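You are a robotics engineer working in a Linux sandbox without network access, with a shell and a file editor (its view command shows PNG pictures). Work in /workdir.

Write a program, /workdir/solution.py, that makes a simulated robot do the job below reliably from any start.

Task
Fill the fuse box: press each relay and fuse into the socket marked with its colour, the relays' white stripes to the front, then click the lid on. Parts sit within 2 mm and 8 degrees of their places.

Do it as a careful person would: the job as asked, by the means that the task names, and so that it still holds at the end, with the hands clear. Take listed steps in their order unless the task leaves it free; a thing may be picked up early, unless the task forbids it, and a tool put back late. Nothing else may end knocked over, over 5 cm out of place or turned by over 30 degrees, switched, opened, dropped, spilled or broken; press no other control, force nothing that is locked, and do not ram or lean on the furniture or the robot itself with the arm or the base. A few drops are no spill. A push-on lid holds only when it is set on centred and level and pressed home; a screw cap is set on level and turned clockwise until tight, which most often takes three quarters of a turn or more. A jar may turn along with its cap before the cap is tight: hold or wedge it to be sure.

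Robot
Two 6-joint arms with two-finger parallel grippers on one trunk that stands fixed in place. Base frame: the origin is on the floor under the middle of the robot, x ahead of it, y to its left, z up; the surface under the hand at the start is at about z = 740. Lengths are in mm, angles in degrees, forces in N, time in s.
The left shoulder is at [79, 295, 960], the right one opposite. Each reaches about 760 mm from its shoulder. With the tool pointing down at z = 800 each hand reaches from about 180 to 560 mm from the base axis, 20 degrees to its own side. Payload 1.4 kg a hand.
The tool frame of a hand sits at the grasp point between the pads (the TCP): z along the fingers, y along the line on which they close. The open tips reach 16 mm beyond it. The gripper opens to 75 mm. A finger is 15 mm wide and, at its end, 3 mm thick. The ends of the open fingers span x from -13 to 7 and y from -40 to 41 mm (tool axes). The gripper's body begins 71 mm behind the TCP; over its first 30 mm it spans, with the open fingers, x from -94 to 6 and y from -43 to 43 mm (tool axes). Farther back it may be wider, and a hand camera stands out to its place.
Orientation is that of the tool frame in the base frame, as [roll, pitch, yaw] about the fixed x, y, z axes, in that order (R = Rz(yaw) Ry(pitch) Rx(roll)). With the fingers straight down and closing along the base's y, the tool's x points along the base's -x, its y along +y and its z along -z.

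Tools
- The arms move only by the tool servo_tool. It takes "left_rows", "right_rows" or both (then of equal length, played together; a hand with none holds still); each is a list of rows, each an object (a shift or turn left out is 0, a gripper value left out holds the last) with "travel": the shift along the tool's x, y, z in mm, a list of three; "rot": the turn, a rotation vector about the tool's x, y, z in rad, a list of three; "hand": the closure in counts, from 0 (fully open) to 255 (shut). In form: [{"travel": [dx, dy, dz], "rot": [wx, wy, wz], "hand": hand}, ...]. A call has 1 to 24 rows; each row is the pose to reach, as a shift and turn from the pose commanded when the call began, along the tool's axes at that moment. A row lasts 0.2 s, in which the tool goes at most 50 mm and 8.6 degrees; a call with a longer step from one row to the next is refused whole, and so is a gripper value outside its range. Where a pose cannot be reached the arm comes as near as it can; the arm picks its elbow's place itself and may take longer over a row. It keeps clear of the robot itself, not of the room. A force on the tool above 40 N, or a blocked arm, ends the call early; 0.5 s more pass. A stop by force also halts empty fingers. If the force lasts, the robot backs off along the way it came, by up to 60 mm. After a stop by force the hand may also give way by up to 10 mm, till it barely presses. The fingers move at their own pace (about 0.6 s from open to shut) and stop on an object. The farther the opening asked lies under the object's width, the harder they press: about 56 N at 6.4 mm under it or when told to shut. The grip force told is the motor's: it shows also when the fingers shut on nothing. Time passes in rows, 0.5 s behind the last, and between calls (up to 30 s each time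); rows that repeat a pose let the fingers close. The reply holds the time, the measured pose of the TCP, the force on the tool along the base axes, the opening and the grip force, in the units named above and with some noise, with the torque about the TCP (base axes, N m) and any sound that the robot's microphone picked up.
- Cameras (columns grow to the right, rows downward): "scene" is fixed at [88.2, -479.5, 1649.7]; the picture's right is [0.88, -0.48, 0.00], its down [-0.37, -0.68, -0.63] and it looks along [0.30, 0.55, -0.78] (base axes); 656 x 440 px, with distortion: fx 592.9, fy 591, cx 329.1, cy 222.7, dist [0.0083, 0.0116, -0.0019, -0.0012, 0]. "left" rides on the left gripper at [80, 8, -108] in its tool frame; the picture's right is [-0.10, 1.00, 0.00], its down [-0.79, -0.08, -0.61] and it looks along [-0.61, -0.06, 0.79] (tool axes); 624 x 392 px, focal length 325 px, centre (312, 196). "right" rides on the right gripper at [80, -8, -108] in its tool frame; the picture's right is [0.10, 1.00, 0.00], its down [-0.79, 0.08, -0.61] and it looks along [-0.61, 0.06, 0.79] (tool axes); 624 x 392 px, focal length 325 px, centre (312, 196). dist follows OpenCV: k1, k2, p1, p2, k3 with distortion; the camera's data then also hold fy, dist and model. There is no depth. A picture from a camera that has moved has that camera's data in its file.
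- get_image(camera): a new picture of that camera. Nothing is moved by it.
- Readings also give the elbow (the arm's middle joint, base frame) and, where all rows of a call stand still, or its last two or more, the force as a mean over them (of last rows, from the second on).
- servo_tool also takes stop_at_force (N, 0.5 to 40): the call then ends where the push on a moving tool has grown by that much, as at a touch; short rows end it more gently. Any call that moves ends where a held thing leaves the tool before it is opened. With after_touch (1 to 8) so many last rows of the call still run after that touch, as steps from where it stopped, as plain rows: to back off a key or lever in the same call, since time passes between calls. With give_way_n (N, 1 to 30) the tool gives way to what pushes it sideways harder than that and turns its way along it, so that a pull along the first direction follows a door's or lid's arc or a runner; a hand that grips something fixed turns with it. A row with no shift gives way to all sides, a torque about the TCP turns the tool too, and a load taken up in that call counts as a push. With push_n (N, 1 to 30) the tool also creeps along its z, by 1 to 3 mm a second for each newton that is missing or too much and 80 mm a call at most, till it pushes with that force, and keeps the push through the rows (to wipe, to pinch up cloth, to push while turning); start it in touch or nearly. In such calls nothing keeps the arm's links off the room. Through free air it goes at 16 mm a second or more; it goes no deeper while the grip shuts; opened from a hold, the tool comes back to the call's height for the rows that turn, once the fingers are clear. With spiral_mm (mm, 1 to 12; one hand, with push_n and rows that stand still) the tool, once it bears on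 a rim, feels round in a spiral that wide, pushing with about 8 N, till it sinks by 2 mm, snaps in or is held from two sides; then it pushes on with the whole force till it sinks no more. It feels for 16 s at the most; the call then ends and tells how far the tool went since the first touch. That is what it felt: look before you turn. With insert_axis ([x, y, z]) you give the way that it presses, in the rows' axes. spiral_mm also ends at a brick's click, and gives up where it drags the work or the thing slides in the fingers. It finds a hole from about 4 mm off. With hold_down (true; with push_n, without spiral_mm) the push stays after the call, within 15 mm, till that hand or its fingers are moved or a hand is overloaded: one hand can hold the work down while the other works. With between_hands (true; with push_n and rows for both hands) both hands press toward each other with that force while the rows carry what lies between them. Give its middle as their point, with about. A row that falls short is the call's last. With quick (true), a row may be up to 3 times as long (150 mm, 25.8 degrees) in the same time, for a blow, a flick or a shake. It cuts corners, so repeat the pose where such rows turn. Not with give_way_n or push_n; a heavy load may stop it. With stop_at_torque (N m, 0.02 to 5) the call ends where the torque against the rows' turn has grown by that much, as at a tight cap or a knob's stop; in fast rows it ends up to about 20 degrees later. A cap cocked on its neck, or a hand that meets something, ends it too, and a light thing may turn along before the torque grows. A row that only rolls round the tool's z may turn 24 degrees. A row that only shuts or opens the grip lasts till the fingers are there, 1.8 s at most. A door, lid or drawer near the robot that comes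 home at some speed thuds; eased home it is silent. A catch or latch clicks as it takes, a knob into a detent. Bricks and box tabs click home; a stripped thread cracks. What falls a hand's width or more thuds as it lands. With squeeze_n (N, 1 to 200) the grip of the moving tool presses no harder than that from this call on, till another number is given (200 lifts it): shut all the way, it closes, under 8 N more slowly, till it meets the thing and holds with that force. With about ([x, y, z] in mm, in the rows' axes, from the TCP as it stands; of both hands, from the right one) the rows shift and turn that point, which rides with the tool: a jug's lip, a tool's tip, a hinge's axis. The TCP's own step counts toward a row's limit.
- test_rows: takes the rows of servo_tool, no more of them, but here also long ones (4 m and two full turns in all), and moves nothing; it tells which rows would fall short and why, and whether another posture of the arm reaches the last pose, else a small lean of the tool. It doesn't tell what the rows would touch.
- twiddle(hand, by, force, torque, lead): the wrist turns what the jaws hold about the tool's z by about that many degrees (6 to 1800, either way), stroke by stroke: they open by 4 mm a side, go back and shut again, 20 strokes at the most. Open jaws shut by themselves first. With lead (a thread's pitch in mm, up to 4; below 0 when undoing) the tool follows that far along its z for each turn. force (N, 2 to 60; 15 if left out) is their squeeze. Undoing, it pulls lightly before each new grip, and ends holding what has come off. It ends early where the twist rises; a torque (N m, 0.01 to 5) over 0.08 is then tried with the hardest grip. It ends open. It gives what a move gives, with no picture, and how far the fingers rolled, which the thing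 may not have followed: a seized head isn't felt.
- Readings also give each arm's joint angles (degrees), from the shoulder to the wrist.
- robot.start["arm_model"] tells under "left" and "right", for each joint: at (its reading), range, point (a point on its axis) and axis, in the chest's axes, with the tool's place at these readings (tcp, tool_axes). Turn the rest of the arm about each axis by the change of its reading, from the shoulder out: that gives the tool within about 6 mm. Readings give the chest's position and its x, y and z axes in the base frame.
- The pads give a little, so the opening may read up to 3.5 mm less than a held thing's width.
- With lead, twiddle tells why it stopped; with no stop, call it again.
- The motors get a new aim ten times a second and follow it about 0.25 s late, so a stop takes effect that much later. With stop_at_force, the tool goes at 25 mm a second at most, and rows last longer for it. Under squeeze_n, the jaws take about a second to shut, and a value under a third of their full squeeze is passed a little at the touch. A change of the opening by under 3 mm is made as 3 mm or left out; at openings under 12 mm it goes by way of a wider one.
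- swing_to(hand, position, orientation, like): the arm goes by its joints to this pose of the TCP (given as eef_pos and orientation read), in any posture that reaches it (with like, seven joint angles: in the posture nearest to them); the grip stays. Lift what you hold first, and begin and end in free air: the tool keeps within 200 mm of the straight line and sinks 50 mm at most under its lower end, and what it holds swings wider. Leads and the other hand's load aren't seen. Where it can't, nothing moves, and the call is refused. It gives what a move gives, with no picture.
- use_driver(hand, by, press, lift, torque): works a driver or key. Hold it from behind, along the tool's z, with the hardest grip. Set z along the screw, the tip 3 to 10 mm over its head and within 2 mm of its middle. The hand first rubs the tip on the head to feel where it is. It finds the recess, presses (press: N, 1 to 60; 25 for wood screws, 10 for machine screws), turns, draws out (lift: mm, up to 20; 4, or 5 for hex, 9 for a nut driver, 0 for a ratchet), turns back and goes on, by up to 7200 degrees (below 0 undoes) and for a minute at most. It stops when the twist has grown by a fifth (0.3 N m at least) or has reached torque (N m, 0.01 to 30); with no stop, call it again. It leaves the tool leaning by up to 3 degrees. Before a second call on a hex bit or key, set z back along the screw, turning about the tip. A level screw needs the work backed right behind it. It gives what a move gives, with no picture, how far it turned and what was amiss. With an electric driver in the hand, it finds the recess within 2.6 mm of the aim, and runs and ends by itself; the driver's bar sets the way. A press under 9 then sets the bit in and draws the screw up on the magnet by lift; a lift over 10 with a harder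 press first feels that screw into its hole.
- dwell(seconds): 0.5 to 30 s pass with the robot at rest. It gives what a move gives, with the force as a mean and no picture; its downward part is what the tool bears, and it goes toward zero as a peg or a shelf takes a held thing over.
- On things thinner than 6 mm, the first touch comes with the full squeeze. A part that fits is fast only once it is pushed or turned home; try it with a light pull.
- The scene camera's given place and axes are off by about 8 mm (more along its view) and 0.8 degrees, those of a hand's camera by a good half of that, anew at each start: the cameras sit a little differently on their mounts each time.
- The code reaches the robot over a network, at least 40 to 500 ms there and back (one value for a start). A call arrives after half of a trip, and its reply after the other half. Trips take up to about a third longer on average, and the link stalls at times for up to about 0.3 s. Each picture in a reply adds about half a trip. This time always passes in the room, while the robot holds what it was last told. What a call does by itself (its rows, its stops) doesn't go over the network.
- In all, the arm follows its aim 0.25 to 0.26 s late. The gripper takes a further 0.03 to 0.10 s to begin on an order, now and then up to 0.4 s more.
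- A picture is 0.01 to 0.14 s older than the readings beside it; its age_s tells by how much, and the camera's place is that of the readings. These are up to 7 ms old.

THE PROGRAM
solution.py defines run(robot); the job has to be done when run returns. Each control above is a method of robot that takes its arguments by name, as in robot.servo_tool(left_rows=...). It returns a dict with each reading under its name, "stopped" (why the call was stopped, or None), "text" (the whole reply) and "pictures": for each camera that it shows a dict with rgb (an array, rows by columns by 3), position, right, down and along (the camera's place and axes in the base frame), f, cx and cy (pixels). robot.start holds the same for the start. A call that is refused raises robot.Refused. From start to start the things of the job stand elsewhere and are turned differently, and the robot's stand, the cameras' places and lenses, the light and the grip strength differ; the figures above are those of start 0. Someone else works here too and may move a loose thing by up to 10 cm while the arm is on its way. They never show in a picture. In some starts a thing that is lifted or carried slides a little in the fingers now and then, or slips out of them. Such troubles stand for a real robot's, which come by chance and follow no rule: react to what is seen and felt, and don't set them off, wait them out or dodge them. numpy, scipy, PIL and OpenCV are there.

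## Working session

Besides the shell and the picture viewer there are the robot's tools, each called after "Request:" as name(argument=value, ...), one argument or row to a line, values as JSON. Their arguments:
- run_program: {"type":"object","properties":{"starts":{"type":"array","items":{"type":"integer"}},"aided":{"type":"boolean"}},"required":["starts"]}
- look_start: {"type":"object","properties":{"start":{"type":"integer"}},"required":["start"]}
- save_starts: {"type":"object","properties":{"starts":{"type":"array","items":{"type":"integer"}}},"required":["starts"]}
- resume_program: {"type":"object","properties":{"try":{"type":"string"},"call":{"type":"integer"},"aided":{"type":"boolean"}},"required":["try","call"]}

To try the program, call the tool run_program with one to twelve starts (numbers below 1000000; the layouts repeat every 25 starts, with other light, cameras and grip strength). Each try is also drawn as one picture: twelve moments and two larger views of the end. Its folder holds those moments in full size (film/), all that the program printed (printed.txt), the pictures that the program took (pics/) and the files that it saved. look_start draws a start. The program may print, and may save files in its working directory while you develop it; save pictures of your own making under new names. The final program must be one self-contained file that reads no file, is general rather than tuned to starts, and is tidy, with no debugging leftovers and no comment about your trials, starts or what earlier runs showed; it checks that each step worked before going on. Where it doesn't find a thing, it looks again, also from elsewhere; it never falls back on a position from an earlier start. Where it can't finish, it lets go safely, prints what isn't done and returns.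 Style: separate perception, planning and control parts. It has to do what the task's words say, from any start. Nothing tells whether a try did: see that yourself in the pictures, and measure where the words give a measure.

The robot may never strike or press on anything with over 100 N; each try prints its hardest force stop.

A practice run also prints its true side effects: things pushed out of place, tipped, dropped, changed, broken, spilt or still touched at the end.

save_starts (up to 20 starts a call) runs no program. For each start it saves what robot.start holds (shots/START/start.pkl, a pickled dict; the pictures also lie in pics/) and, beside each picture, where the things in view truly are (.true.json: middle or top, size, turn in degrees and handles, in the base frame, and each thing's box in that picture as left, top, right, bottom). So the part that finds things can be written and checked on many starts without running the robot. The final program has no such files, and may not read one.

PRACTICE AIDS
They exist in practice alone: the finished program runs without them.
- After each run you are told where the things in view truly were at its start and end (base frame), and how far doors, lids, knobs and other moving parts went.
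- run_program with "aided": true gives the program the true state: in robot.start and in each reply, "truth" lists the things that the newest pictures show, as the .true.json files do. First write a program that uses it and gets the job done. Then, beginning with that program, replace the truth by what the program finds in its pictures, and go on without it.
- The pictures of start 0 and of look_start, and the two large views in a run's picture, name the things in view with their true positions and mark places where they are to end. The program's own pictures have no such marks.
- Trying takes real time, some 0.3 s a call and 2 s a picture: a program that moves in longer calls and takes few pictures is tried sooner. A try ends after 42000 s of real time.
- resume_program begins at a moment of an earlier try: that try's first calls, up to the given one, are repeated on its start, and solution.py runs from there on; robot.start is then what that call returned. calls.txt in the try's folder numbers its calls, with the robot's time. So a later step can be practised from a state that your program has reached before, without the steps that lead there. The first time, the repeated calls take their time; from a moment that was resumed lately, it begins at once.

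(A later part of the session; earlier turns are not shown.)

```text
[49 76s]   see relay holder left [337.75 274.94 761.73   0.     0.    26.06] sup 0.96 659 sag [-2.41  1.51]
[50 78s] REPLY ["left hand out of reach, approached as far as the arm can: row 3 (row 3: the arm would meet the robot's body; short by 3.0 mm and 0.0 degrees)"]
the fingers missed at the relay holder
[52 82s] CARRY left grey from relay holder (-29, 58) to relay socket 3 (purple) lean 24 room 18
[54 83s]   see relay holder left [337.85 273.15 762.    -0.    -0.    25.84] sup 0.97 644 sag [-2.47  1.56]
[56 86s]   see relay holder left [337.87 274.83 761.75   0.     0.    26.  ] sup 0.96 661 sag [-2.39  1.46]
[57 87s] REPLY ["left hand out of reach, approached as far as the arm can: row 3 (row 3: the arm would meet the robot's body; short by 4.0 mm and 0.0 degrees)"]
the fingers missed at the relay holder
[61 94s]   see lid left [624.74 334.48 785.03  -0.    -0.    11.69] sup 0.90 215 sag [-2.28  2.44]
[63 97s]   see lid left [624.28 338.99 785.8    0.     0.    12.06] sup 0.88 217 sag [-2.96  2.39]
[65 99s]   see lid left [623.04 344.39 787.31  -0.    -0.    11.41] sup 0.80 197 sag [-2.38  2.09]
[67 103s]   took [ 1.87 -0.85 -0.17 -0.3   0.02 -0.24] gap 67.6
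[71 111s]   held [ 1.07  0.67 -0.64 -0.12  0.21 -0.08] sup 0.82 181
[71 111s]   see fuse box left [512.91  10.87 781.16   0.     0.    -3.12] sup 1.00 768 sag [-1.75  1.9 ]
[73 114s]   held [ 1.29  0.71 -0.74 -0.14  0.05 -0.11] sup 0.75 165
[73 114s]   see fuse box left [513.57  11.51 781.48   0.     0.    -2.97] sup 0.99 1078 sag [-1.77  1.9 ]
[75 117s]   held [ 1.29  0.69 -0.75 -0.17 -0.04 -0.19] sup 0.75 165
[75 117s]   inbox [-1.08  0.22 38.93  0.18 -0.18 -0.07] F [-1.8  0.3  1.4] lead [ 1.13  1.08 -2.48]
[78 123s] REPLY ['heard: snap']
[79 124s]   pressed True [(72, -0.2), (74, 1.4), (76, 12.6), (77, 17.1), (78, 22.7), (79, -3.7)]
[80 124s]   held [-0.3   0.13  0.01 -0.56  0.44 -0.43] sup 0.69 151
[80 124s]   inbox [-2.33  0.17 36.42 -0.24  0.28 -0.37] F [-8.2  7.7 -3.7] lead [0.73 1.08 1.2 ]
[85 134s] END cpu 13 pictures 27

start 11: the program ran to its end; ended at 889 s after 483 calls; force stops 1, the hardest at 41 N; side effects: relay1 is still touched; picture: runs/017_start11/film.png
truly, at the start (base frame, mm): grey relay middle [369.0, 274.0, 767.0], turned -83.0 degrees; black relay middle [376.0, 216.0, 767.0], turned -83.0 degrees; purple relay middle [423.0, 310.0, 767.0], turned -83.0 degrees; black relay middle [430.0, 252.0, 767.0], turned -83.0 degrees; grey relay middle [362.0, 332.0, 767.0], turned -83.0 degrees; orange fuse middle [510.0, -203.0, 765.0], turned -117.0 degrees; yellow fuse middle [459.0, -176.0, 765.0], turned -117.0 degrees; blue fuse middle [448.0, -326.0, 765.0], turned -117.0 degrees; green fuse middle [417.0, -258.0, 765.0], turned -117.0 degrees; red fuse middle [469.0, -285.0, 765.0], turned -117.0 degrees; yellow fuse middle [438.0, -217.0, 765.0], turned -117.0 degrees; orange fuse middle [490.0, -244.0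, 765.0], turned -117.0 degrees; green fuse middle [396.0, -299.0, 765.0], turned -117.0 degrees; fuse box lid middle [565.0, 335.0, 773.0], turned -85.0 degrees; relay holder middle [397.0, 278.0, 750.0], turned -83.0 degrees; fuse holder middle [453.0, -251.0, 750.0], turned -117.0 degrees
truly, at the end (base frame, mm): grey relay middle [687.0, 6.0, 754.0], turned -84.0 degrees; black relay middle [329.0, -356.0, 927.0], turned -89.0 degrees; purple relay middle [485.0, 294.0, 759.0], turned -88.0 degrees; black relay middle [617.0, -44.0, 758.0], turned -100.0 degrees; grey relay middle [551.0, 20.0, 784.0], turned -90.0 degrees; orange fuse middle [504.0, -200.0, 772.0], turned -121.0 degrees; yellow fuse middle [457.0, -176.0, 765.0], turned -116.0 degrees; blue fuse middle [448.0, -325.0, 765.0], turned -116.0 degrees; green fuse middle [416.0, -258.0, 765.0], turned -116.0 degrees; red fuse middle [468.0, -284.0, 765.0], turned -116.0 degrees; yellow fuse middle [437.0, -217.0, 765.0], turned -116.0 degrees; orange fuse middle [489.0, -243.0, 765.0], turned -116.0 degrees; green fuse middle [396.0, -300.0, 765.0], turned -116.0 degrees; fuse box lid middle [520.0, 20.0, 801.0], turned -90.0 degrees; relay holder middle [397.0, 278.0, 750.0], turned -83.0 degrees; fuse holder middle [452.0, -251.0, 750.0], turned -116.0 degrees
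sup 0.73 80
[438 812s]   inbox [56.59 -6.11 27.24 -0.4  -4.63 -0.11] F [ 1.6  1.6 19.4] lead [-14.58   5.32 -15.06]
[441 816s]   held [ 1.21 -0.4   0.64 -0.19 -2.4   0.44] sup 0.73 81
[441 816s]   see fuse box left [508.94  14.73 779.59   0.    -0.    -2.9 ] sup 0.93 532 sag [-0.33  1.67]
[443 822s]   held [ 1.23 -0.39  0.42 -0.21 -1.84  0.27] sup 0.77 85
[443 822s]   inbox [55.26 -2.99 28.74 -0.11 -7.37  0.97] F [13.9 -1.9 16. ] lead [-23.2    3.43 -16.44]
[446 826s]   held [ 1.23 -0.39  0.69 -0.24 -2.58  0.28] sup 0.73 80
[446 826s]   see fuse box left [508.21  13.67 779.37  -0.     0.    -3.11] sup 0.94 562 sag [-0.22  1.44]
[448 831s]   held [ 1.17 -0.4   0.54 -0.28 -2.2   0.18] sup 0.73 80
[448 831s]   inbox [55.26 -2.38 28.54  0.04 -6.71  0.37] F [15.6 -0.8 20.9] lead [-18.03   2.14 -15.04]
the part doesn't go into relay socket 3 (purple)
[449 834s] CARRY right orange from fuse holder (29, 69) to fuse socket 5 (red) lean 28 room 42
[452 841s]   see fuse holder right [ 453.25 -252.21  759.72   -0.     -0.    -28.44] sup 0.96 241 sag [-0.74  0.58]
[454 843s]   see fuse holder right [ 453.07 -252.62  758.8     0.      0.    -28.58] sup 0.86 301 sag [-0.66  0.48]
the fingers missed at the fuse holder
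[459 851s]   see lid left NONE
[461 853s]   see lid left [555.41 336.82 787.45  -0.    -0.     2.59] sup 0.82 207 sag [-0.04  2.11]
[462 856s] REPLY ['heard: thud']
[463 856s]   see lid left [555.82 336.53 784.93  -0.     0.     2.36] sup 0.81 224 sag [0.3  2.85]
[465 858s]   see lid left [556.66 336.67 785.01   0.     0.     2.69] sup 0.93 230 sag [-0.41  3.14]
[467 862s]   took [-0.52  0.58  0.99  0.07  0.07  0.16] gap 67.5
[471 871s]   held [ 0.35 -0.54 -0.17  0.44  0.18  0.44] sup 0.86 187
[471 871s]   see fuse box left [512.43  17.05 780.6   -0.     0.    -2.29] sup 0.95 769 sag [-0.3   2.71]
[473 873s]   held [ 0.36 -0.65 -0.19  0.45  0.19  0.5 ] sup 0.80 175
[473 873s]   see fuse box left [512.61  18.   780.57   0.    -0.    -2.2 ] sup 0.96 963 sag [-0.39  2.82]
[475 876s]   held [-0.06 -0.58 -0.02  0.48  0.4   0.38] sup 0.81 176
[475 876s]   inbox [-0.54 -0.06 36.98  0.07  0.2  -0.12] F [ 1.2 -3.   2.5] lead [-0.66 -0.16 -0.76]
[476 878s] REPLY ['heard: snap']
[477 880s]   pressed True [(470, -0.5), (472, 0.2), (474, 2.5), (476, 16.8), (477, -0.1)]
[478 880s]   held [ 0.08 -0.65 -0.14  0.5   0.73  0.47] sup 0.80 174
[478 880s]   inbox [-0.58 -0.66 35.58  0.18 -0.   -0.02] F [-7.4  0.9 -0.1] lead [-0.86 -0.16  0.01]
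[483 889s] END cpu 77 pictures 178

start 12: the program crashed; ended at 667 s after 346 calls; force stops 16, the hardest at 60 N; side effects: none; picture: runs/017_start12/film.png
truly, at the start (base frame, mm): grey relay middle [384.0, 282.0, 767.0], turned -65.0 degrees; black relay middle [408.0, 229.0, 767.0], turned -65.0 degrees; purple relay middle [424.0, 333.0, 767.0], turned -65.0 degrees; black relay middle [448.0, 280.0, 767.0], turned -65.0 degrees; grey relay middle [359.0, 334.0, 767.0], turned -65.0 degrees; orange fuse middle [399.0, -138.0, 765.0], turned -55.0 degrees; yellow fuse middle [352.0, -172.0, 765.0], turned -55.0 degrees; blue fuse middle [479.0, -251.0, 765.0], turned -55.0 degrees; green fuse middle [405.0, -247.0, 765.0], turned -55.0 degrees; red fuse middle [453.0, -213.0, 765.0], turned -55.0 degrees; yellow fuse middle [379.0, -210.0, 765.0], turned -55.0 degrees; orange fuse middle [426.0, -176.0, 765.0], turned -55.0 degrees; green fuse middle [432.0, -284.0, 765.0], turned -55.0 degrees; fuse box lid middle [611.0, 367.0, 773.0], turned -101.0 degrees; relay holder middle [410.0, 294.0, 750.0], turned -65.0 degrees; fuse holder middle [416.0, -211.0, 750.0], turned -55.0 degrees
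truly, at the end (base frame, mm): grey relay middle [487.0, -37.0, 790.0], turned 170.0 degrees; black relay middle [613.0, 28.0, 754.0], turned -179.0 degrees; purple relay middle [449.0, 197.0, 759.0], turned -77.0 degrees; black relay middle [546.0, -96.0, 790.0], turned 90.0 degrees; grey relay middle [552.0, 20.0, 784.0], turned -89.0 degrees; orange fuse middle [399.0, -138.0, 765.0], turned -55.0 degrees; yellow fuse middle [352.0, -172.0, 765.0], turned -55.0 degrees; blue fuse middle [479.0, -251.0, 765.0], turned -55.0 degrees; green fuse middle [405.0, -247.0, 765.0], turned -55.0 degrees; red fuse middle [453.0, -213.0, 765.0], turned -55.0 degrees; yellow fuse middle [379.0, -210.0, 765.0], turned -55.0 degrees; orange fuse middle [426.0, -176.0, 765.0], turned -55.0 degrees; green fuse middle [432.0, -284.0, 765.0], turned -55.0 degrees; fuse box lid middle [611.0, 367.0, 773.0], turned -101.0 degrees; relay holder middle [410.0, 294.0, 750.0], turned -65.0 degrees; fuse holder middle [416.0, -211.0, 750.0], turned -55.0 degrees
left hand out of reach, approached as far as the arm can: row 1 (row 1: joint 4 at its end (1 is at the shoulder); short by 13.0 mm and 0.0 degrees)']
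[319 620s]   see lid left NONE
[321 623s]   see lid left NONE
[323 626s]   see lid left NONE
[324 628s] REPLY ['left hand out of reach, approached as far as the arm can: row 3 (row 3: joint 4 at its end (1 is at the shoulder); short by 27.0 mm and 0.0 degrees)']
[325 628s]   see lid left NONE
[327 630s]   see lid left NONE
[329 634s]   see lid left NONE
[330 637s] REPLY ['left hand out of reach, approached as far as the arm can: row 7 (row 7: joint 4 at its end (1 is at the shoulder); short by 12.0 mm and 0.0 degrees)']
[331 637s]   see lid left NONE
[333 641s]   see lid left NONE
[335 645s]   see lid left NONE
[336 647s] REPLY ['left hand out of reach, approached as far as the arm can: row 3 (row 3: joint 4 at its end (1 is at the shoulder); short by 12.0 mm and 1.0 degrees)']
[337 647s]   see lid left NONE
[338 650s] REPLY ['left hand out of reach, approached as far as the arm can: row 3 (row 3: joint 4 at its end (1 is at the shoulder); short by 9.0 mm and 1.0 degrees)']
[339 650s]   see lid left NONE
[342 658s]   see lid right [598.47 374.68 791.99  -0.    -0.   -10.34] sup 0.97 105 sag [-0.81  1.51]
[343 663s] REPLY ['heard: thud', 'stopped in row 11 (left hand): the force on the tool passed its limit at 42 N (the readings are from after the stop); the commanded pose is now the measured one']
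[344 663s]   see lid left NONE
[346 666s]   see lid left [616.08 361.28 780.54   0.    -0.   -12.52] sup 0.83 214 sag [-1.38 -1.15]
[346 666s] END cpu 98 pictures 140
Traceback (most recent call last):
  File "solution.py", line 1327, in run
    try: _run(RB[0])
         ~~~~^^^^^^^
  File "solution.py", line 1270, in run
    worker.close_lid()
    ~~~~~~~~~~~~~~~~^^
  File "solution.py", line 1232, in close_lid
    load = Load(lid_pieces(), HANDLE[1], self.take(arm, self.lid, np.eye(4), lid_grasp(lean), HANDLE[1]))
                                         ~~~~~~~~~^^^^^^^^^^^^^^^^^^^^^^^^^^^^^^^^^^^^^^^^^^^^^^^^^^^^^^
  File "solution.py", line 1301, in new
    r=old(*a,**k)
  File "solution.py", line 1107, in take
    raise Setback(f"the {thing.name} has moved")
<run_path>.Setback: the lid has moved

start 13: the program ran to its end; ended at 711 s after 399 calls; force stops 0; side effects: fuse0 is still touched; picture: runs/017_start13/film.png
truly, at the start (base frame, mm): grey relay middle [444.0, 302.0, 767.0], turned -97.0 degrees; black relay middle [436.0, 244.0, 767.0], turned -97.0 degrees; purple relay middle [505.0, 323.0, 767.0], turned -97.0 degrees; black relay middle [498.0, 266.0, 767.0], turned -97.0 degrees; grey relay middle [451.0, 360.0, 767.0], turned -97.0 degrees; orange fuse middle [396.0, -174.0, 765.0], turned -64.0 degrees; yellow fuse middle [344.0, -199.0, 765.0], turned -64.0 degrees; blue fuse middle [456.0, -299.0, 765.0], turned -64.0 degrees; green fuse middle [384.0, -282.0, 765.0], turned -64.0 degrees; red fuse middle [436.0, -257.0, 765.0], turned -64.0 degrees; yellow fuse middle [364.0, -241.0, 765.0], turned -64.0 degrees; orange fuse middle [416.0, -216.0, 765.0], turned -64.0 degrees; green fuse middle [403.0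, -324.0, 765.0], turned -64.0 degrees; fuse box lid middle [627.0, 311.0, 773.0], turned -96.0 degrees; relay holder middle [473.0, 298.0, 750.0], turned -97.0 degrees; fuse holder middle [400.0, -249.0, 750.0], turned -64.0 degrees
truly, at the end (base frame, mm): grey relay middle [693.0, 30.0, 754.0], turned -174.0 degrees; black relay middle [551.0, -30.0, 790.0], turned -90.0 degrees; purple relay middle [402.0, 424.0, 754.0], turned -53.0 degrees; black relay middle [692.0, -6.0, 754.0], turned 89.0 degrees; grey relay middle [552.0, 20.0, 784.0], turned -90.0 degrees; orange fuse middle [331.0, -351.0, 915.0], turned -88.0 degrees; yellow fuse middle [344.0, -199.0, 765.0], turned -64.0 degrees; blue fuse middle [456.0, -299.0, 765.0], turned -64.0 degrees; green fuse middle [384.0, -282.0, 765.0], turned -64.0 degrees; red fuse middle [436.0, -257.0, 765.0], turned -64.0 degrees; yellow fuse middle [364.0, -241.0, 765.0], turned -64.0 degrees; orange fuse middle [416.0, -216.0, 765.0], turned -64.0 degrees; green fuse middle [403.0, -324.0, 765.0], turned -64.0 degrees; fuse box lid middle [520.0, 20.0, 801.0], turned -90.0 degrees; fuse holder middle [400.0, -249.0, 750.0], turned -64.0 degrees; relay holder middle [473.0, 298.0, 750.0], turned -97.0 degrees
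ox [-22.1  -10.57  11.85   1.26   1.09   0.79] F [3.8 3.1 1.7] lead [-1.9  -2.14 -3.74]
[359 644s]   held [-0.04 -0.21 -0.23 -0.03 -1.23 -0.53] sup 0.89 57
[359 644s]   see fuse box right [521.92  12.2  779.31  -0.     0.    -2.16] sup 0.90 1101 sag [-3.14  1.62]
[361 649s]   held [ 0.3   0.16  0.13  0.44 -0.18  0.42] sup 0.90 56
[361 649s]   inbox [-15.11 -11.48  11.92   1.39   0.41   1.17] F [4.1 3.5 3.9] lead [-1.57 -0.29 -3.8 ]
[364 653s]   held [ 0.55 -0.14 -0.2  -0.02  0.24 -0.13] sup 0.90 56
[364 653s]   see fuse box right [522.07  11.29 778.96   0.    -0.    -2.19] sup 0.88 969 sag [-3.09  1.65]
[366 658s]   held [ 0.15  0.02  0.02  0.29  0.28 -0.18] sup 0.94 58
[366 658s]   inbox [-27.45 -11.57  11.79   1.12  -0.84   0.06] F [3.6 4.2 4.7] lead [-1.82 -0.75 -4.2 ]
[369 662s]   held [ 0.23 -0.18 -0.33 -0.08 -1.33 -0.29] sup 0.87 55
[369 662s]   see fuse box right [521.79  11.58 779.18  -0.     0.    -2.12] sup 0.89 1040 sag [-3.15  1.68]
[371 667s]   held [0.17 0.12 0.05 0.42 0.14 0.21] sup 0.87 54
[371 667s]   inbox [-21.52 -11.21  11.85   1.45   0.86   0.65] F [4.1 2.3 3.5] lead [-1.17 -1.31 -3.71]
the part doesn't go into fuse socket 5 (red)
[374 671s]   see lid left NONE
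[376 674s]   see lid left [617.48 307.82 786.22   0.     0.    -5.76] sup 0.72 154 sag [-0.98  2.54]
[378 681s] REPLY ['heard: thud']
[379 681s]   mount left [-6.4  -1.66 -2.29] 0.96
[379 681s]   see lid left [622.94 305.4  786.81   0.     0.    -6.09] sup 0.80 249 sag [-0.84  2.14]
[381 684s]   see lid left [621.44 311.11 787.49  -0.    -0.    -6.31] sup 0.87 215 sag [-0.2   2.41]
[383 687s]   took [-1.06  0.97 -1.9   0.09  0.24 -0.15] gap 67.5
[386 692s]   held [-0.84  0.66 -0.88  0.23  0.24 -0.1 ] sup 0.74 175
[386 692s]   see fuse box left [511.8   15.64 780.52   0.    -0.    -0.28] sup 0.94 726 sag [-0.37  2.64]
[388 695s]   held [-1.03  0.55 -0.78  0.29  0.28  0.02] sup 0.73 155
[388 695s]   see fuse box left [513.36  17.88 780.07   0.    -0.     0.16] sup 0.96 926 sag [-0.4   2.52]
[390 697s]   held [-1.1   0.58 -0.73  0.3   0.27 -0.01] sup 0.69 162
[390 697s]   inbox [-0.82  0.46 37.13 -0.15  0.01  0.06] F [ 6.3 -3.7  1.8] lead [-0.42 -0.23 -1.43]
[392 701s] REPLY ['heard: snap']
[393 703s]   pressed True [(387, -1.6), (389, 1.8), (391, 15.6), (392, 18.0), (393, -1.7)]
[394 703s]   held [-1.49 -0.54 -0.49  0.65  0.23  0.48] sup 0.65 154
[394 703s]   inbox [-1.18 -0.4  36.08  0.31 -0.11  0.36] F [-8.9  6.2 -1.7] lead [-0.32 -0.33  0.09]
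[399 711s] END cpu 64 pictures 153

start 14: the program ran to its end; ended at 880 s after 466 calls; force stops 2, the hardest at 43 N; side effects: relay2 is still touched; picture: runs/017_start14/film.png
truly, at the start (base frame, mm): black relay middle [456.0, 113.0, 767.0], turned -70.0 degrees; black relay middle [501.0, 160.0, 767.0], turned -70.0 degrees; grey relay middle [416.0, 222.0, 767.0], turned -70.0 degrees; orange fuse middle [570.0, -321.0, 765.0], turned -112.0 degrees; yellow fuse middle [517.0, -299.0, 765.0], turned -112.0 degrees; blue fuse middle [519.0, -449.0, 765.0], turned -112.0 degrees; green fuse middle [482.0, -385.0, 765.0], turned -112.0 degrees; red fuse middle [536.0, -406.0, 765.0], turned -112.0 degrees; yellow fuse middle [499.0, -342.0, 765.0], turned -112.0 degrees; orange fuse middle [553.0, -364.0, 765.0], turned -112.0 degrees; green fuse middle [465.0, -427.0, 765.0], turned -112.0 degrees; fuse box lid middle [620.0, 220.0, 773.0], turned -90.0 degrees; relay holder middle [463.0, 177.0, 750.0], turned -70.0 degrees; fuse holder middle [518.0, -374.0, 750.0], turned -112.0 degrees
truly, at the end (base frame, mm): grey relay middle [553.0, -186.0, 793.0], turned -90.0 degrees; black relay middle [552.0, -130.0, 783.0], turned -90.0 degrees; purple relay middle [337.0, -361.0, 924.0], turned -90.0 degrees; black relay middle [552.0, -30.0, 784.0], turned -90.0 degrees; orange fuse middle [531.0, -314.0, 775.0], turned -93.0 degrees; yellow fuse middle [510.0, -299.0, 765.0], turned -112.0 degrees; blue fuse middle [518.0, -448.0, 765.0], turned -110.0 degrees; green fuse middle [480.0, -385.0, 765.0], turned -110.0 degrees; red fuse middle [534.0, -405.0, 765.0], turned -110.0 degrees; yellow fuse middle [496.0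, -342.0, 765.0], turned -110.0 degrees; orange fuse middle [550.0, -362.0, 765.0], turned -110.0 degrees; green fuse middle [464.0, -428.0, 765.0], turned -110.0 degrees; fuse box lid middle [521.0, -38.0, 809.0], turned -87.0 degrees; fuse holder middle [514.0, -373.0, 750.0], turned -110.0 degrees; relay holder middle [463.0, 177.0, 750.0], turned -70.0 degrees
 -369.63  763.36    0.      0.    -22.62] sup 0.96 227 sag [0.63 3.34]
[418 798s]   see fuse holder right [ 508.6  -368.78  761.64   -0.      0.    -22.55] sup 0.91 291 sag [0.62 2.95]
the fingers missed at the fuse holder
[421 804s] CARRY right orange from fuse holder (29, 69) to fuse socket 1 (orange) lean 28 room 41
[423 805s]   see fuse holder right [ 506.14 -370.28  764.77    0.      0.    -20.84] sup 0.83 256 sag [0.44 3.01]
[425 808s]   see fuse holder right [ 506.14 -368.39  763.31   -0.     -0.    -20.89] sup 0.85 300 sag [0.58 3.04]
the fingers missed at the fuse holder
[428 815s] CARRY right orange from fuse holder (29, 69) to fuse socket 1 (orange) lean 28 room 42
[430 817s]   see fuse holder right [ 506.11 -371.39  765.1     0.      0.    -21.04] sup 0.84 223 sag [0.5  2.92]
[432 820s]   see fuse holder right [ 505.45 -370.86  763.24   -0.      0.    -21.07] sup 0.87 298 sag [0.58 3.03]
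the fingers missed at the fuse holder
[438 829s]   see lid left [603.9  209.77 786.27  -0.    -0.    -2.42] sup 0.84 223 sag [-1.78  3.78]
[440 833s]   mount left [-0.75  0.38 -2.13] 0.87
[440 833s]   see lid left [609.05 212.48 788.79   0.     0.    -1.81] sup 0.82 200 sag [-2.06  3.49]
[442 835s]   see lid left [610.   214.27 789.27   0.     0.    -1.53] sup 0.72 165 sag [-2.17  3.25]
[444 840s]   took [-0.04 -1.4  -0.84  0.07 -0.32 -0.37] gap 67.5
[448 848s]   held [0. 0. 0. 0. 0. 0.] sup 0.50 105
[448 848s]   see fuse box left [505.62 -92.34 784.19  -0.     0.    -2.09] sup 0.85 457 sag [-1.08  2.8 ]
[450 852s]   held [0. 0. 0. 0. 0. 0.] sup 0.49 103
[450 852s]   see fuse box left [503.78 -95.5  783.26  -0.     0.    -2.48] sup 0.89 748 sag [-0.71  2.98]
[451 857s] REPLY ['stopped in row 13 (left hand): the force on the tool passed its limit at 43 N (the readings are from after the stop); the commanded pose is now the measured one']
[452 857s]   held [0. 0. 0. 0. 0. 0.] sup 0.50 105
[452 857s]   inbox [ 1.71 37.3  61.42  9.98 -2.25  2.73] F [0.3 2.1 4. ] lead [0. 0. 0.]
[459 869s] REPLY ['stopped in row 3 (left hand): the force on the tool passed its limit at 40 N (the readings are from after the stop); the commanded pose is now the measured one']
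[460 870s]   pressed False [(453, 17.2), (454, 22.4), (455, 24.0), (456, 26.0), (457, 28.3), (458, 30.6), (459, 11.1), (460, 7.0)]
[461 870s]   held [0. 0. 0. 0. 0. 0.] sup 0.47 100
[461 870s]   inbox [ 4.3  37.97 58.55 10.2  -2.92  2.74] F [-5.9  9.6  7. ] lead [-2.2 -1.4  2.6]
[466 880s] END cpu 56 pictures 167

start 15: the program crashed; ended at 504 s after 302 calls; force stops 1, the hardest at 46 N; side effects: none; picture: runs/017_start15/film.png
truly, at the start (base frame, mm): grey relay middle [426.0, 272.0, 767.0], turned -95.0 degrees; black relay middle [420.0, 214.0, 767.0], turned -95.0 degrees; purple relay middle [486.0, 295.0, 767.0], turned -95.0 degrees; black relay middle [481.0, 237.0, 767.0], turned -95.0 degrees; grey relay middle [431.0, 330.0, 767.0], turned -95.0 degrees; orange fuse middle [508.0, -192.0, 765.0], turned -99.0 degrees; yellow fuse middle [450.0, -183.0, 765.0], turned -99.0 degrees; blue fuse middle [486.0, -329.0, 765.0], turned -99.0 degrees; green fuse middle [436.0, -274.0, 765.0], turned -99.0 degrees; red fuse middle [493.0, -283.0, 765.0], turned -99.0 degrees; yellow fuse middle [443.0, -229.0, 765.0], turned -99.0 degrees; orange fuse middle [500.0, -238.0, 765.0], turned -99.0 degrees; green fuse middle [429.0, -320.0, 765.0], turned -99.0 degrees; fuse box lid middle [610.0, 303.0, 773.0], turned -93.0 degrees; relay holder middle [454.0, 269.0, 750.0], turned -95.0 degrees; fuse holder middle [468.0, -256.0, 750.0], turned -99.0 degrees
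truly, at the end (base frame, mm): grey relay middle [700.0, 17.0, 759.0], turned -82.0 degrees; black relay middle [552.0, -30.0, 783.0], turned -90.0 degrees; purple relay middle [486.0, 295.0, 767.0], turned -95.0 degrees; black relay middle [709.0, -27.0, 754.0], turned -3.0 degrees; grey relay middle [552.0, 20.0, 784.0], turned -90.0 degrees; orange fuse middle [508.0, -192.0, 765.0], turned -99.0 degrees; yellow fuse middle [450.0, -183.0, 765.0], turned -99.0 degrees; blue fuse middle [486.0, -329.0, 765.0], turned -99.0 degrees; green fuse middle [436.0, -274.0, 765.0], turned -99.0 degrees; red fuse middle [493.0, -283.0, 765.0], turned -99.0 degrees; yellow fuse middle [443.0, -229.0, 765.0], turned -99.0 degrees; green fuse middle [429.0, -320.0, 765.0], turned -99.0 degrees; fuse box lid middle [610.0, 303.0, 773.0], turned -93.0 degrees; relay holder middle [454.0, 269.0, 750.0], turned -95.0 degrees; fuse holder middle [468.0, -256.0, 750.0], turned -99.0 degrees; leaflet middle [824.0, -20.0, 873.0], turned -90.0 degrees
LY ['stopped in row 10 (left hand): the arm was blocked; the commanded pose is now the measured one']
[290 491s]   see relay holder left [446.97 276.4  762.89  -0.    -0.    -7.53] sup 0.99 68 sag [0.5  2.32]
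[291 492s] REPLY ['left hand out of reach, approached as far as the arm can: row 1 (row 1: joint 3, 4 at its end (1 is at the shoulder); short by 6.0 mm and 1.0 degrees)']
[293 494s] REPLY ["left hand out of reach, approached as far as the arm can: row 2 (row 2: the arm can't take that pose from this posture; short by 9.0 mm and 0.0 degrees)"]
the fingers missed at the relay holder
[294 494s] REPLY ["left hand out of reach, approached as far as the arm can: row 1 (row 1: the arm can't take that pose from this posture; short by 12.0 mm and 0.0 degrees)"]
[295 494s]   see lid left [608.16 304.99 791.91   0.     0.    -5.16] sup 0.94 218 sag [0.4  3.13]
[296 496s] REPLY ["left hand out of reach, approached as far as the arm can: row 1 (row 1: the arm can't take that pose from this posture; short by 7.0 mm and 0.0 degrees)"]
[297 496s]   mount left [-3.89 -0.14  1.01] 0.95
[297 496s]   see lid left [608.28 303.73 788.84  -0.    -0.    -5.46] sup 0.90 202 sag [0.47 2.47]
[299 498s]   see lid left [606.88 308.43 786.44  -0.     0.    -5.65] sup 0.93 236 sag [0.57 2.59]
[300 501s] REPLY ['stopped in row 9 (left hand): the arm was blocked; the commanded pose is now the measured one']
[302 504s] REPLY ["left hand out of reach, approached as far as the arm can: row 3 (row 3: the arm can't take that pose from this posture; short by 8.0 mm and 0.0 degrees)"]
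[302 504s] END cpu 52 pictures 119
Traceback (most recent call last):
  File "solution.py", line 1327, in run
    try: _run(RB[0])
         ~~~~^^^^^^^
  File "solution.py", line 1270, in run
    worker.close_lid()
    ~~~~~~~~~~~~~~~~^^
  File "solution.py", line 1232, in close_lid
    load = Load(lid_pieces(), HANDLE[1], self.take(arm, self.lid, np.eye(4), lid_grasp(lean), HANDLE[1]))
                                         ~~~~~~~~~^^^^^^^^^^^^^^^^^^^^^^^^^^^^^^^^^^^^^^^^^^^^^^^^^^^^^^
  File "solution.py", line 1301, in new
    r=old(*a,**k)
  File "solution.py", line 1115, in take
    raise Setback(f"the fingers missed at the {thing.name}")
<run_path>.Setback: the fingers missed at the lid

start 16: the program crashed; ended at 823 s after 436 calls; force stops 0; side effects: fuse0 is still touched; picture: runs/017_start16/film.png
truly, at the start (base frame, mm): grey relay middle [388.0, 271.0, 767.0], turned -112.0 degrees; black relay middle [366.0, 217.0, 767.0], turned -112.0 degrees; purple relay middle [452.0, 276.0, 767.0], turned -112.0 degrees; black relay middle [431.0, 222.0, 767.0], turned -112.0 degrees; grey relay middle [410.0, 325.0, 767.0], turned -112.0 degrees; orange fuse middle [602.0, -167.0, 765.0], turned -72.0 degrees; yellow fuse middle [546.0, -185.0, 765.0], turned -72.0 degrees; blue fuse middle [643.0, -299.0, 765.0], turned -72.0 degrees; green fuse middle [574.0, -273.0, 765.0], turned -72.0 degrees; red fuse middle [629.0, -255.0, 765.0], turned -72.0 degrees; yellow fuse middle [560.0, -229.0, 765.0], turned -72.0 degrees; orange fuse middle [615.0, -211.0, 765.0], turned -72.0 degrees; green fuse middle [588.0, -316.0, 765.0], turned -72.0 degrees; fuse box lid middle [617.0, 359.0, 773.0], turned 71.0 degrees; relay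 holder middle [415.0, 260.0, 750.0], turned -112.0 degrees; scrap tray middle [405.0, -770.0, 754.0], turned -90.0 degrees
truly, at the end (base frame, mm): grey relay middle [696.0, 36.0, 759.0], turned -81.0 degrees; black relay middle [551.0, 70.0, 794.0], turned -93.0 degrees; purple relay middle [520.0, 402.0, 754.0], turned -149.0 degrees; black relay middle [552.0, -34.0, 795.0], turned -90.0 degrees; grey relay middle [551.0, 20.0, 784.0], turned -90.0 degrees; orange fuse middle [500.0, 9.0, 801.0], turned -90.0 degrees; yellow fuse middle [546.0, -185.0, 765.0], turned -72.0 degrees; blue fuse middle [643.0, -299.0, 765.0], turned -72.0 degrees; green fuse middle [574.0, -273.0, 765.0], turned -72.0 degrees; red fuse middle [629.0, -255.0, 765.0], turned -72.0 degrees; yellow fuse middle [560.0, -229.0, 765.0], turned -72.0 degrees; orange fuse middle [615.0, -211.0, 765.0], turned -72.0 degrees; green fuse middle [588.0, -316.0, 765.0], turned -72.0 degrees; fuse box lid middle [683.0, 326.0, 773.0], turned 71.0 degrees; relay holder middle [415.0, 260.0, 750.0], turned -112.0 degrees; fuse holder middle [595.0, -242.0, 750.0], turned -72.0 degrees
[523.94  10.36 778.28   0.    -0.     0.93] sup 0.96 1136 sag [-3.66  1.1 ]
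[414 785s]   held [ 0.43 -0.2  -0.08  0.06 -0.01  0.24] sup 0.89 56
[414 785s]   inbox [-21.77 -11.99  11.85   0.53  -0.76   0.1 ] F [1.  0.8 3.6] lead [-1.94 -1.25 -4.03]
[417 789s]   held [ 0.32 -0.28 -0.04 -0.07  0.12  0.2 ] sup 0.85 53
[417 789s]   see fuse box right [524.1   10.23 777.95  -0.     0.     0.92] sup 0.97 1217 sag [-3.67  1.04]
[419 794s]   held [ 0.54 -0.14 -0.14  0.13  0.04  0.4 ] sup 0.94 60
[419 794s]   inbox [-14.25 -12.44  11.9    0.45  -1.16   0.29] F [-6.7 -5.   1.6] lead [-1.9  -0.15 -4.33]
[422 798s]   held [ 0.83 -0.2  -0.28  0.09 -0.15  0.12] sup 0.85 53
[422 798s]   see fuse box right [524.    10.46 777.9    0.    -0.     0.95] sup 0.95 1060 sag [-3.71  1.08]
[424 804s]   held [ 0.31 -0.3  -0.03 -0.07  0.05 -0.13] sup 0.95 57
[424 804s]   inbox [-26.85 -12.04  11.89   0.11  -0.7   -0.35] F [1.4 0.6 3.3] lead [-2.23 -1.05 -4.46]
[427 808s]   held [ 0.54 -0.3  -0.15 -0.08 -0.05  0.05] sup 0.85 52
[427 808s]   see fuse box right [523.88  10.32 777.94   0.    -0.     0.99] sup 0.95 1140 sag [-3.68  1.1 ]
[429 813s]   held [ 0.31 -0.22  0.68  0.27 -1.46  0.1 ] sup 0.93 56
[429 813s]   inbox [-20.83 -11.71  12.59   0.69  -2.17   0.33] F [4.  3.3 4.2] lead [-1.38 -1.95 -4.28]
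the part doesn't go into fuse socket 5 (red)
[432 817s]   see lid left NONE
[434 820s]   see lid left [606.47 362.13 785.95   0.     0.   -17.5 ] sup 0.83 171 sag [0.26 3.11]
[435 822s] REPLY ['heard: thud']
[436 822s]   see lid left [681.6  331.86 793.62  -0.    -0.   -17.8 ] sup 0.75 160 sag [0.94 4.2 ]
[436 822s] END cpu 85 pictures 171
Traceback (most recent call last):
  File "solution.py", line 1327, in run
    try: _run(RB[0])
         ~~~~^^^^^^^
  File "solution.py", line 1270, in run
    worker.close_lid()
    ~~~~~~~~~~~~~~~~^^
  File "solution.py", line 1232, in close_lid
    load = Load(lid_pieces(), HANDLE[1], self.take(arm, self.lid, np.eye(4), lid_grasp(lean), HANDLE[1]))
                                         ~~~~~~~~~^^^^^^^^^^^^^^^^^^^^^^^^^^^^^^^^^^^^^^^^^^^^^^^^^^^^^^
  File "solution.py", line 1301, in new
    r=old(*a,**k)
  File "solution.py", line 1107, in take
    raise Setback(f"the {thing.name} has moved")
<run_path>.Setback: the lid has moved

start 17: the program ran to its end; ended at 681 s after 377 calls; force stops 3, the hardest at 52 N; side effects: none; picture: runs/017_start17/film.png
truly, at the start (base frame, mm): grey relay middle [381.0, 293.0, 767.0], turned -97.0 degrees; black relay middle [374.0, 235.0, 767.0], turned -97.0 degrees; purple relay middle [442.0, 315.0, 767.0], turned -97.0 degrees; black relay middle [435.0, 257.0, 767.0], turned -97.0 degrees; grey relay middle [388.0, 350.0, 767.0], turned -97.0 degrees; orange fuse middle [572.0, -192.0, 765.0], turned -68.0 degrees; yellow fuse middle [518.0, -213.0, 765.0], turned -68.0 degrees; blue fuse middle [623.0, -320.0, 765.0], turned -68.0 degrees; green fuse middle [552.0, -299.0, 765.0], turned -68.0 degrees; red fuse middle [606.0, -277.0, 765.0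], turned -68.0 degrees; yellow fuse middle [535.0, -256.0, 765.0], turned -68.0 degrees; orange fuse middle [589.0, -234.0, 765.0], turned -68.0 degrees; green fuse middle [569.0, -341.0, 765.0], turned -68.0 degrees; fuse box lid middle [596.0, 305.0, 773.0], turned -89.0 degrees; relay holder middle [410.0, 289.0, 750.0], turned -97.0 degrees; scrap tray middle [405.0, -770.0, 754.0], turned -90.0 degrees
truly, at the end (base frame, mm): grey relay middle [682.0, 62.0, 754.0], turned -145.0 degrees; black relay middle [506.0, 12.0, 790.0], turned -71.0 degrees; purple relay middle [266.0, 306.0, 759.0], turned 4.0 degrees; black relay middle [686.0, 18.0, 754.0], turned 155.0 degrees; grey relay middle [552.0, -30.0, 783.0], turned -90.0 degrees; orange fuse middle [572.0, -192.0, 765.0], turned -68.0 degrees; yellow fuse middle [518.0, -213.0, 765.0], turned -68.0 degrees; blue fuse middle [623.0, -320.0, 765.0], turned -68.0 degrees; green fuse middle [552.0, -299.0, 765.0], turned -68.0 degrees; red fuse middle [606.0, -277.0, 765.0], turned -68.0 degrees; yellow fuse middle [535.0, -256.0, 765.0], turned -68.0 degrees; orange fuse middle [589.0, -234.0, 765.0], turned -68.0 degrees; green fuse middle [569.0, -341.0, 765.0], turned -68.0 degrees; fuse box lid middle [520.0, 20.0, 801.0], turned -90.0 degrees; relay holder middle [410.0, 289.0, 750.0], turned -97.0 degrees; fuse holder middle [571.0, -266.0, 750.0], turned -68.0 degrees
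 sag [2.59 2.91]
[337 611s]   held [-0.26 -0.56  0.46  0.02 -0.28  0.3 ] sup 0.79 94
[337 611s]   inbox [33.54 -3.9  11.4  -0.95 -0.55 -0.39] F [ 6.1 -3.5  1.4] lead [-3.28  1.6  -4.11]
[340 615s]   held [-0.32 -0.49  0.27  0.12  0.18  0.37] sup 0.75 88
[340 615s]   see fuse box left [516.96  21.72 782.66  -0.     0.     2.02] sup 0.80 660 sag [2.56 2.85]
[342 622s]   held [-0.27 -0.58  0.36 -0.02 -0.01  0.27] sup 0.84 100
[342 622s]   inbox [37.81 -2.83 11.24 -0.56 -0.51 -0.65] F [ 6.1 -3.3  2.2] lead [-0.79 -0.03 -3.82]
[345 626s]   held [-0.22 -0.47  0.45  0.06 -0.41  0.37] sup 0.74 88
[345 626s]   see fuse box left [516.59  22.2  782.5    0.    -0.     2.01] sup 0.82 765 sag [2.49 2.98]
[347 633s]   held [-0.31 -0.55  0.55  0.01 -0.34  0.39] sup 0.69 82
[347 633s]   inbox [26.82 -3.18 11.44 -1.01 -0.63 -0.28] F [ 4.4 -3.1  3.5] lead [-1.41  0.39 -3.91]
[350 637s]   held [-0.38 -0.46  0.33  0.11  0.24  0.4 ] sup 0.74 87
[350 637s]   see fuse box left [516.74  22.53 782.5   -0.     0.     2.04] sup 0.81 728 sag [2.55 2.97]
[352 644s]   held [-0.25 -0.56  0.49  0.08 -0.13  0.25] sup 0.81 96
[352 644s]   inbox [33.94 -3.46 11.34 -0.67 -1.18 -0.71] F [ 6.2 -4.1  2.3] lead [-2.11  1.63 -4.05]
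the part doesn't go into relay socket 3 (purple)
[355 650s]   see lid left [591.08 313.5  786.2    0.    -0.     2.95] sup 0.74 166 sag [1.32 1.82]
[356 652s] REPLY ['heard: thud']
[357 652s]   see lid left [590.75 311.69 785.52  -0.     0.     2.49] sup 0.86 214 sag [1.78 2.  ]
[359 654s]   see lid left [591.5  311.38 785.86  -0.     0.     2.45] sup 0.79 193 sag [1.77 1.84]
[361 658s]   took [ 0.09  0.13  0.77  0.12  0.03 -0.36] gap 67.5
[364 663s]   held [-0.22  0.61  0.24  0.25  0.5  -0.02] sup 0.83 177
[364 663s]   see fuse box left [517.76  24.69 781.    -0.     0.     2.51] sup 0.88 596 sag [2.29 2.57]
[366 666s]   held [-0.28  0.6   0.27  0.24  0.54  0.05] sup 0.71 151
[366 666s]   see fuse box left [516.94  24.4  780.72  -0.     0.     2.45] sup 0.89 918 sag [2.35 2.62]
[368 668s]   held [-0.31  0.59  0.3   0.28  0.44  0.09] sup 0.73 157
[368 668s]   inbox [-1.19  0.27 37.81  0.   -0.05  0.17] F [-6.8  5.  -1.7] lead [ 0.08  0.65 -1.95]
[370 671s] REPLY ['heard: snap']
[371 673s]   pressed True [(365, -2.3), (367, -1.7), (369, 12.5), (370, 18.3), (371, -5.7)]
[372 673s]   held [-0.45  0.56  0.36  0.22  0.7   0.09] sup 0.73 156
[372 673s]   inbox [-1.14  0.62 35.99 -0.02  0.33  0.09] F [-9.6  7.9 -5.7] lead [-0.22  0.75 -0.59]
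[377 681s] END cpu 99 pictures 149

start 18: the program ran to its end; ended at 814 s after 408 calls; force stops 2, the hardest at 43 N; side effects: none; picture: runs/017_start18/film.png
truly, at the start (base frame, mm): grey relay middle [383.0, 254.0, 767.0], turned -54.0 degrees; black relay middle [417.0, 207.0, 767.0], turned -54.0 degrees; purple relay middle [413.0, 311.0, 767.0], turned -54.0 degrees; black relay middle [447.0, 265.0, 767.0], turned -54.0 degrees; grey relay middle [349.0, 301.0, 767.0], turned -54.0 degrees; orange fuse middle [548.0, -263.0, 765.0], turned -127.0 degrees; yellow fuse middle [502.0, -228.0, 765.0], turned -127.0 degrees; blue fuse middle [464.0, -373.0, 765.0], turned -127.0 degrees; green fuse middle [446.0, -301.0, 765.0], turned -127.0 degrees; red fuse middle [492.0, -336.0, 765.0], turned -127.0 degrees; yellow fuse middle [474.0, -265.0, 765.0], turned -127.0 degrees; orange fuse middle [520.0, -300.0, 765.0], turned -127.0 degrees; green fuse middle [418.0, -338.0, 765.0], turned -127.0 degrees; fuse box lid middle [605.0, 350.0, 773.0], turned -90.0 degrees; relay holder middle [407.0, 271.0, 750.0], turned -54.0 degrees; fuse holder middle [483.0, -301.0, 750.0], turned -127.0 degrees
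truly, at the end (base frame, mm): grey relay middle [480.0, 22.0, 790.0], turned -83.0 degrees; black relay middle [552.0, -34.0, 795.0], turned -88.0 degrees; purple relay middle [316.0, 452.0, 754.0], turned 50.0 degrees; black relay middle [684.0, -121.0, 754.0], turned -34.0 degrees; grey relay middle [552.0, 120.0, 784.0], turned -90.0 degrees; orange fuse middle [496.0, -16.0, 780.0], turned -90.0 degrees; yellow fuse middle [502.0, -228.0, 765.0], turned -127.0 degrees; blue fuse middle [464.0, -373.0, 765.0], turned -127.0 degrees; green fuse middle [446.0, -301.0, 765.0], turned -127.0 degrees; red fuse middle [492.0, -336.0, 765.0], turned -127.0 degrees; yellow fuse middle [474.0, -265.0, 765.0], turned -127.0 degrees; orange fuse middle [497.0, 4.0, 787.0], turned -90.0 degrees; green fuse middle [418.0, -338.0, 765.0], turned -127.0 degrees; fuse box lid middle [567.0, 206.0, 794.0], turned -70.0 degrees; relay holder middle [407.0, 271.0, 750.0], turned -54.0 degrees; fuse holder middle [483.0, -301.0, 750.0], turned -127.0 degrees
e fuse box right [520.48  25.62 778.53  -0.     0.    -1.6 ] sup 0.86 1045 sag [ 1.08 -0.11]
[368 739s]   held [ 0.59 -0.23 -1.31 -0.18 -0.39 -0.26] sup 0.94 58
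[368 739s]   inbox [-21.33 -15.36   8.04   0.35  -0.17  -0.58] F [2.7 3.  3.3] lead [-1.77  0.85 -1.59]
[371 744s]   see fuse box right [520.35  26.55 779.32  -0.     0.    -1.35] sup 0.87 1037 sag [ 1.24 -0.21]
[371 744s]   seat fuse socket 5 (red) orange rise 8.6
[371 744s] CARRY left orange from fuse box (-22.55, -15.24) to fuse socket 1 (orange) lean 28 room 43
[374 752s]   see fuse box left [518.44   9.18 777.25  -0.    -0.    -1.55] sup 0.87 689 sag [-2.25 -0.49]
[376 755s]   see fuse box left [518.     9.96 777.03   0.     0.    -1.63] sup 0.80 938 sag [-2.14 -0.57]
the fingers missed at the fuse box
[381 765s]   see lid left [606.63 340.36 782.77   0.    -0.    -2.13] sup 0.85 215 sag [-2.14 -0.03]
[382 768s] REPLY ['heard: thud']
[383 768s]   see lid left [610.95 342.45 783.13   0.    -0.    -1.12] sup 0.95 235 sag [-2.24  0.19]
[385 770s]   see lid left [611.16 340.62 783.36  -0.     0.    -1.01] sup 0.92 222 sag [-2.42  0.06]
[387 774s]   took [-1.67  0.6  -0.38  0.07  0.21  0.04] gap 67.6
[389 780s] REPLY ['stopped in row 15 (left hand): the arm was blocked; the commanded pose is now the measured one']
[390 780s]   held [-2.49 -0.13  1.39  0.13  8.29 -0.09] sup 0.73 151
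[390 780s]   see fuse box left [518.11   7.13 775.68   0.     0.    -1.53] sup 0.94 205 sag [-2.43 -1.42]
[391 784s] REPLY ['stopped in row 13 (left hand): the force on the tool passed its limit at 43 N (the readings are from after the stop); the commanded pose is now the measured one']
[392 784s]   held [-6.8   0.03  3.58 -1.08 17.99 -1.38] sup 0.72 148
[392 784s]   see fuse box left [519.15   8.2  774.63  -0.     0.    -1.39] sup 0.94 196 sag [-1.98 -1.57]
[394 793s] REPLY ['stopped in row 9 (left hand): the force on the tool passed its limit at 43 N (the readings are from after the stop); the commanded pose is now the measured one']
[395 793s]   held [-4.7   0.46  2.83 -1.73 16.35 -0.88] sup 0.64 132
[395 793s]   inbox [ -0.37 125.91 113.73  34.15  -0.92   7.93] F [-4.1  4.2  3.5] lead [0. 0. 0.]
[402 805s]   pressed False [(396, 18.8), (397, 23.6), (398, 25.4), (399, 27.7), (400, 32.5), (401, 35.1), (402, 0.9)]
[403 805s]   held [-3.89  0.6   2.52 -1.77 14.23 -1.19] sup 0.60 124
[403 805s]   inbox [  2.97 128.39 112.87  34.31  -4.03   8.19] F [-1.3  5.3  0.9] lead [-4.1  0.7  1. ]
[408 814s] END cpu 105 pictures 152

start 19: the program ran to its end; ended at 490 s after 277 calls; force stops 0; side effects: none; picture: runs/017_start19/film.png
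truly, at the start (base frame, mm): grey relay middle [418.0, 339.0, 767.0], turned -94.0 degrees; black relay middle [414.0, 281.0, 767.0], turned -94.0 degrees; purple relay middle [478.0, 364.0, 767.0], turned -94.0 degrees; black relay middle [474.0, 307.0, 767.0], turned -94.0 degrees; grey relay middle [422.0, 397.0, 767.0], turned -94.0 degrees; orange fuse middle [394.0, -66.0, 765.0], turned -73.0 degrees; yellow fuse middle [339.0, -83.0, 765.0], turned -73.0 degrees; blue fuse middle [434.0, -198.0, 765.0], turned -73.0 degrees; green fuse middle [366.0, -171.0, 765.0], turned -73.0 degrees; red fuse middle [421.0, -154.0, 765.0], turned -73.0 degrees; yellow fuse middle [352.0, -127.0, 765.0], turned -73.0 degrees; orange fuse middle [408.0, -110.0, 765.0], turned -73.0 degrees; green fuse middle [379.0, -215.0, 765.0], turned -73.0 degrees; fuse box lid middle [610.0, 395.0, 773.0], turned -80.0 degrees; relay holder middle [447.0, 337.0, 750.0], turned -94.0 degrees; scrap tray middle [405.0, -720.0, 754.0], turned -90.0 degrees
truly, at the end (base frame, mm): 
[233 418s]   inbox [38.6  -2.15 11.19 -0.44 -0.32 -0.29] F [ 6.2 -3.7  3.1] lead [-1.76 -0.32 -4.5 ]
[236 422s]   held [ 0.27 -0.51  1.15 -0.06 -0.83  0.4 ] sup 0.78 102
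[236 422s]   see fuse box left [516.49  61.69 779.3    0.     0.     0.63] sup 0.98 905 sag [-1.21  1.07]
[238 427s]   held [ 0.42 -0.64  0.95 -0.22 -0.9   0.19] sup 0.70 92
[238 427s]   inbox [26.24 -1.33 11.09 -0.22 -0.83 -0.19] F [ 5.5 -3.6  2.6] lead [-0.79 -0.76 -4.59]
[241 431s]   held [ 0.24 -0.5   1.33 -0.07 -1.16  0.36] sup 0.75 98
[241 431s]   see fuse box left [516.57  61.63 779.49  -0.    -0.     0.65] sup 0.97 857 sag [-1.18  1.07]
[243 436s]   held [ 0.33 -0.62  1.08 -0.16 -0.98  0.24] sup 0.68 88
[243 436s]   inbox [33.03 -2.92 11.16 -0.26 -0.81 -0.2 ] F [ 4.9 -3.5  3.5] lead [-1.32  0.69 -4.43]
the part doesn't go into relay socket 3 (purple)
[244 438s] CARRY left orange from fuse holder (29, 69) to fuse socket 1 (orange) lean 36 room 38
[247 442s]   see fuse holder left [ 383.11 -144.81  765.63   -0.      0.     17.27] sup 0.94 244 sag [-0.81  1.39]
[250 446s]   see fuse holder left [ 382.11 -144.94  763.82    0.     -0.     17.32] sup 0.81 303 sag [-1.07  1.38]
the fingers missed at the fuse holder
[255 457s]   see lid left [607.32 392.49 783.15   0.     0.    10.44] sup 0.86 197 sag [-1.56  0.88]
[256 460s] REPLY ['heard: thud']
[257 460s]   mount left [ 0.27 -1.9  10.62] 0.96
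[257 460s]   see lid left [617.52 393.37 783.86  -0.    -0.    13.31] sup 0.84 214 sag [-1.6   0.91]
[259 462s]   see lid left [618.64 388.34 784.01   0.     0.    13.7 ] sup 0.87 209 sag [-2.07  0.82]
[261 466s]   took [ 0.01 -1.15  0.18  0.02  0.02 -0.08] gap 67.7
[264 471s]   held [ 0.06  0.54  0.09 -0.17 -0.01 -0.6 ] sup 0.86 181
[264 471s]   see fuse box left [517.15  63.75 778.86   0.     0.     0.54] sup 0.93 641 sag [-1.26  0.97]
[266 473s]   held [-0.06 -0.71  0.17  0.07  0.1  -0.05] sup 0.79 169
[266 473s]   see fuse box left [517.45  63.9  778.72  -0.    -0.     0.71] sup 0.96 909 sag [-1.23  0.95]
[268 476s]   held [-0.3  -0.71  0.25  0.04  0.09 -0.17] sup 0.77 163
[268 476s]   inbox [-0.84 -0.77 37.12 -0.02 -0.15  0.33] F [ 3.6 -1.4  4.1] lead [ 0.09  2.06 -0.81]
[270 479s] REPLY ['heard: snap']
[271 481s]   pressed True [(265, 0.6), (267, 4.1), (269, 18.5), (270, 24.1), (271, -1.3)]
[272 481s]   held [-0.56 -0.73  0.31 -0.    1.04 -0.14] sup 0.74 158
[272 481s]   inbox [-0.8  -0.52 35.74  0.12  0.1   0.06] F [-9.   6.1 -1.3] lead [-0.31  1.46 -0.32]
[277 490s] END cpu 35 pictures 104
```

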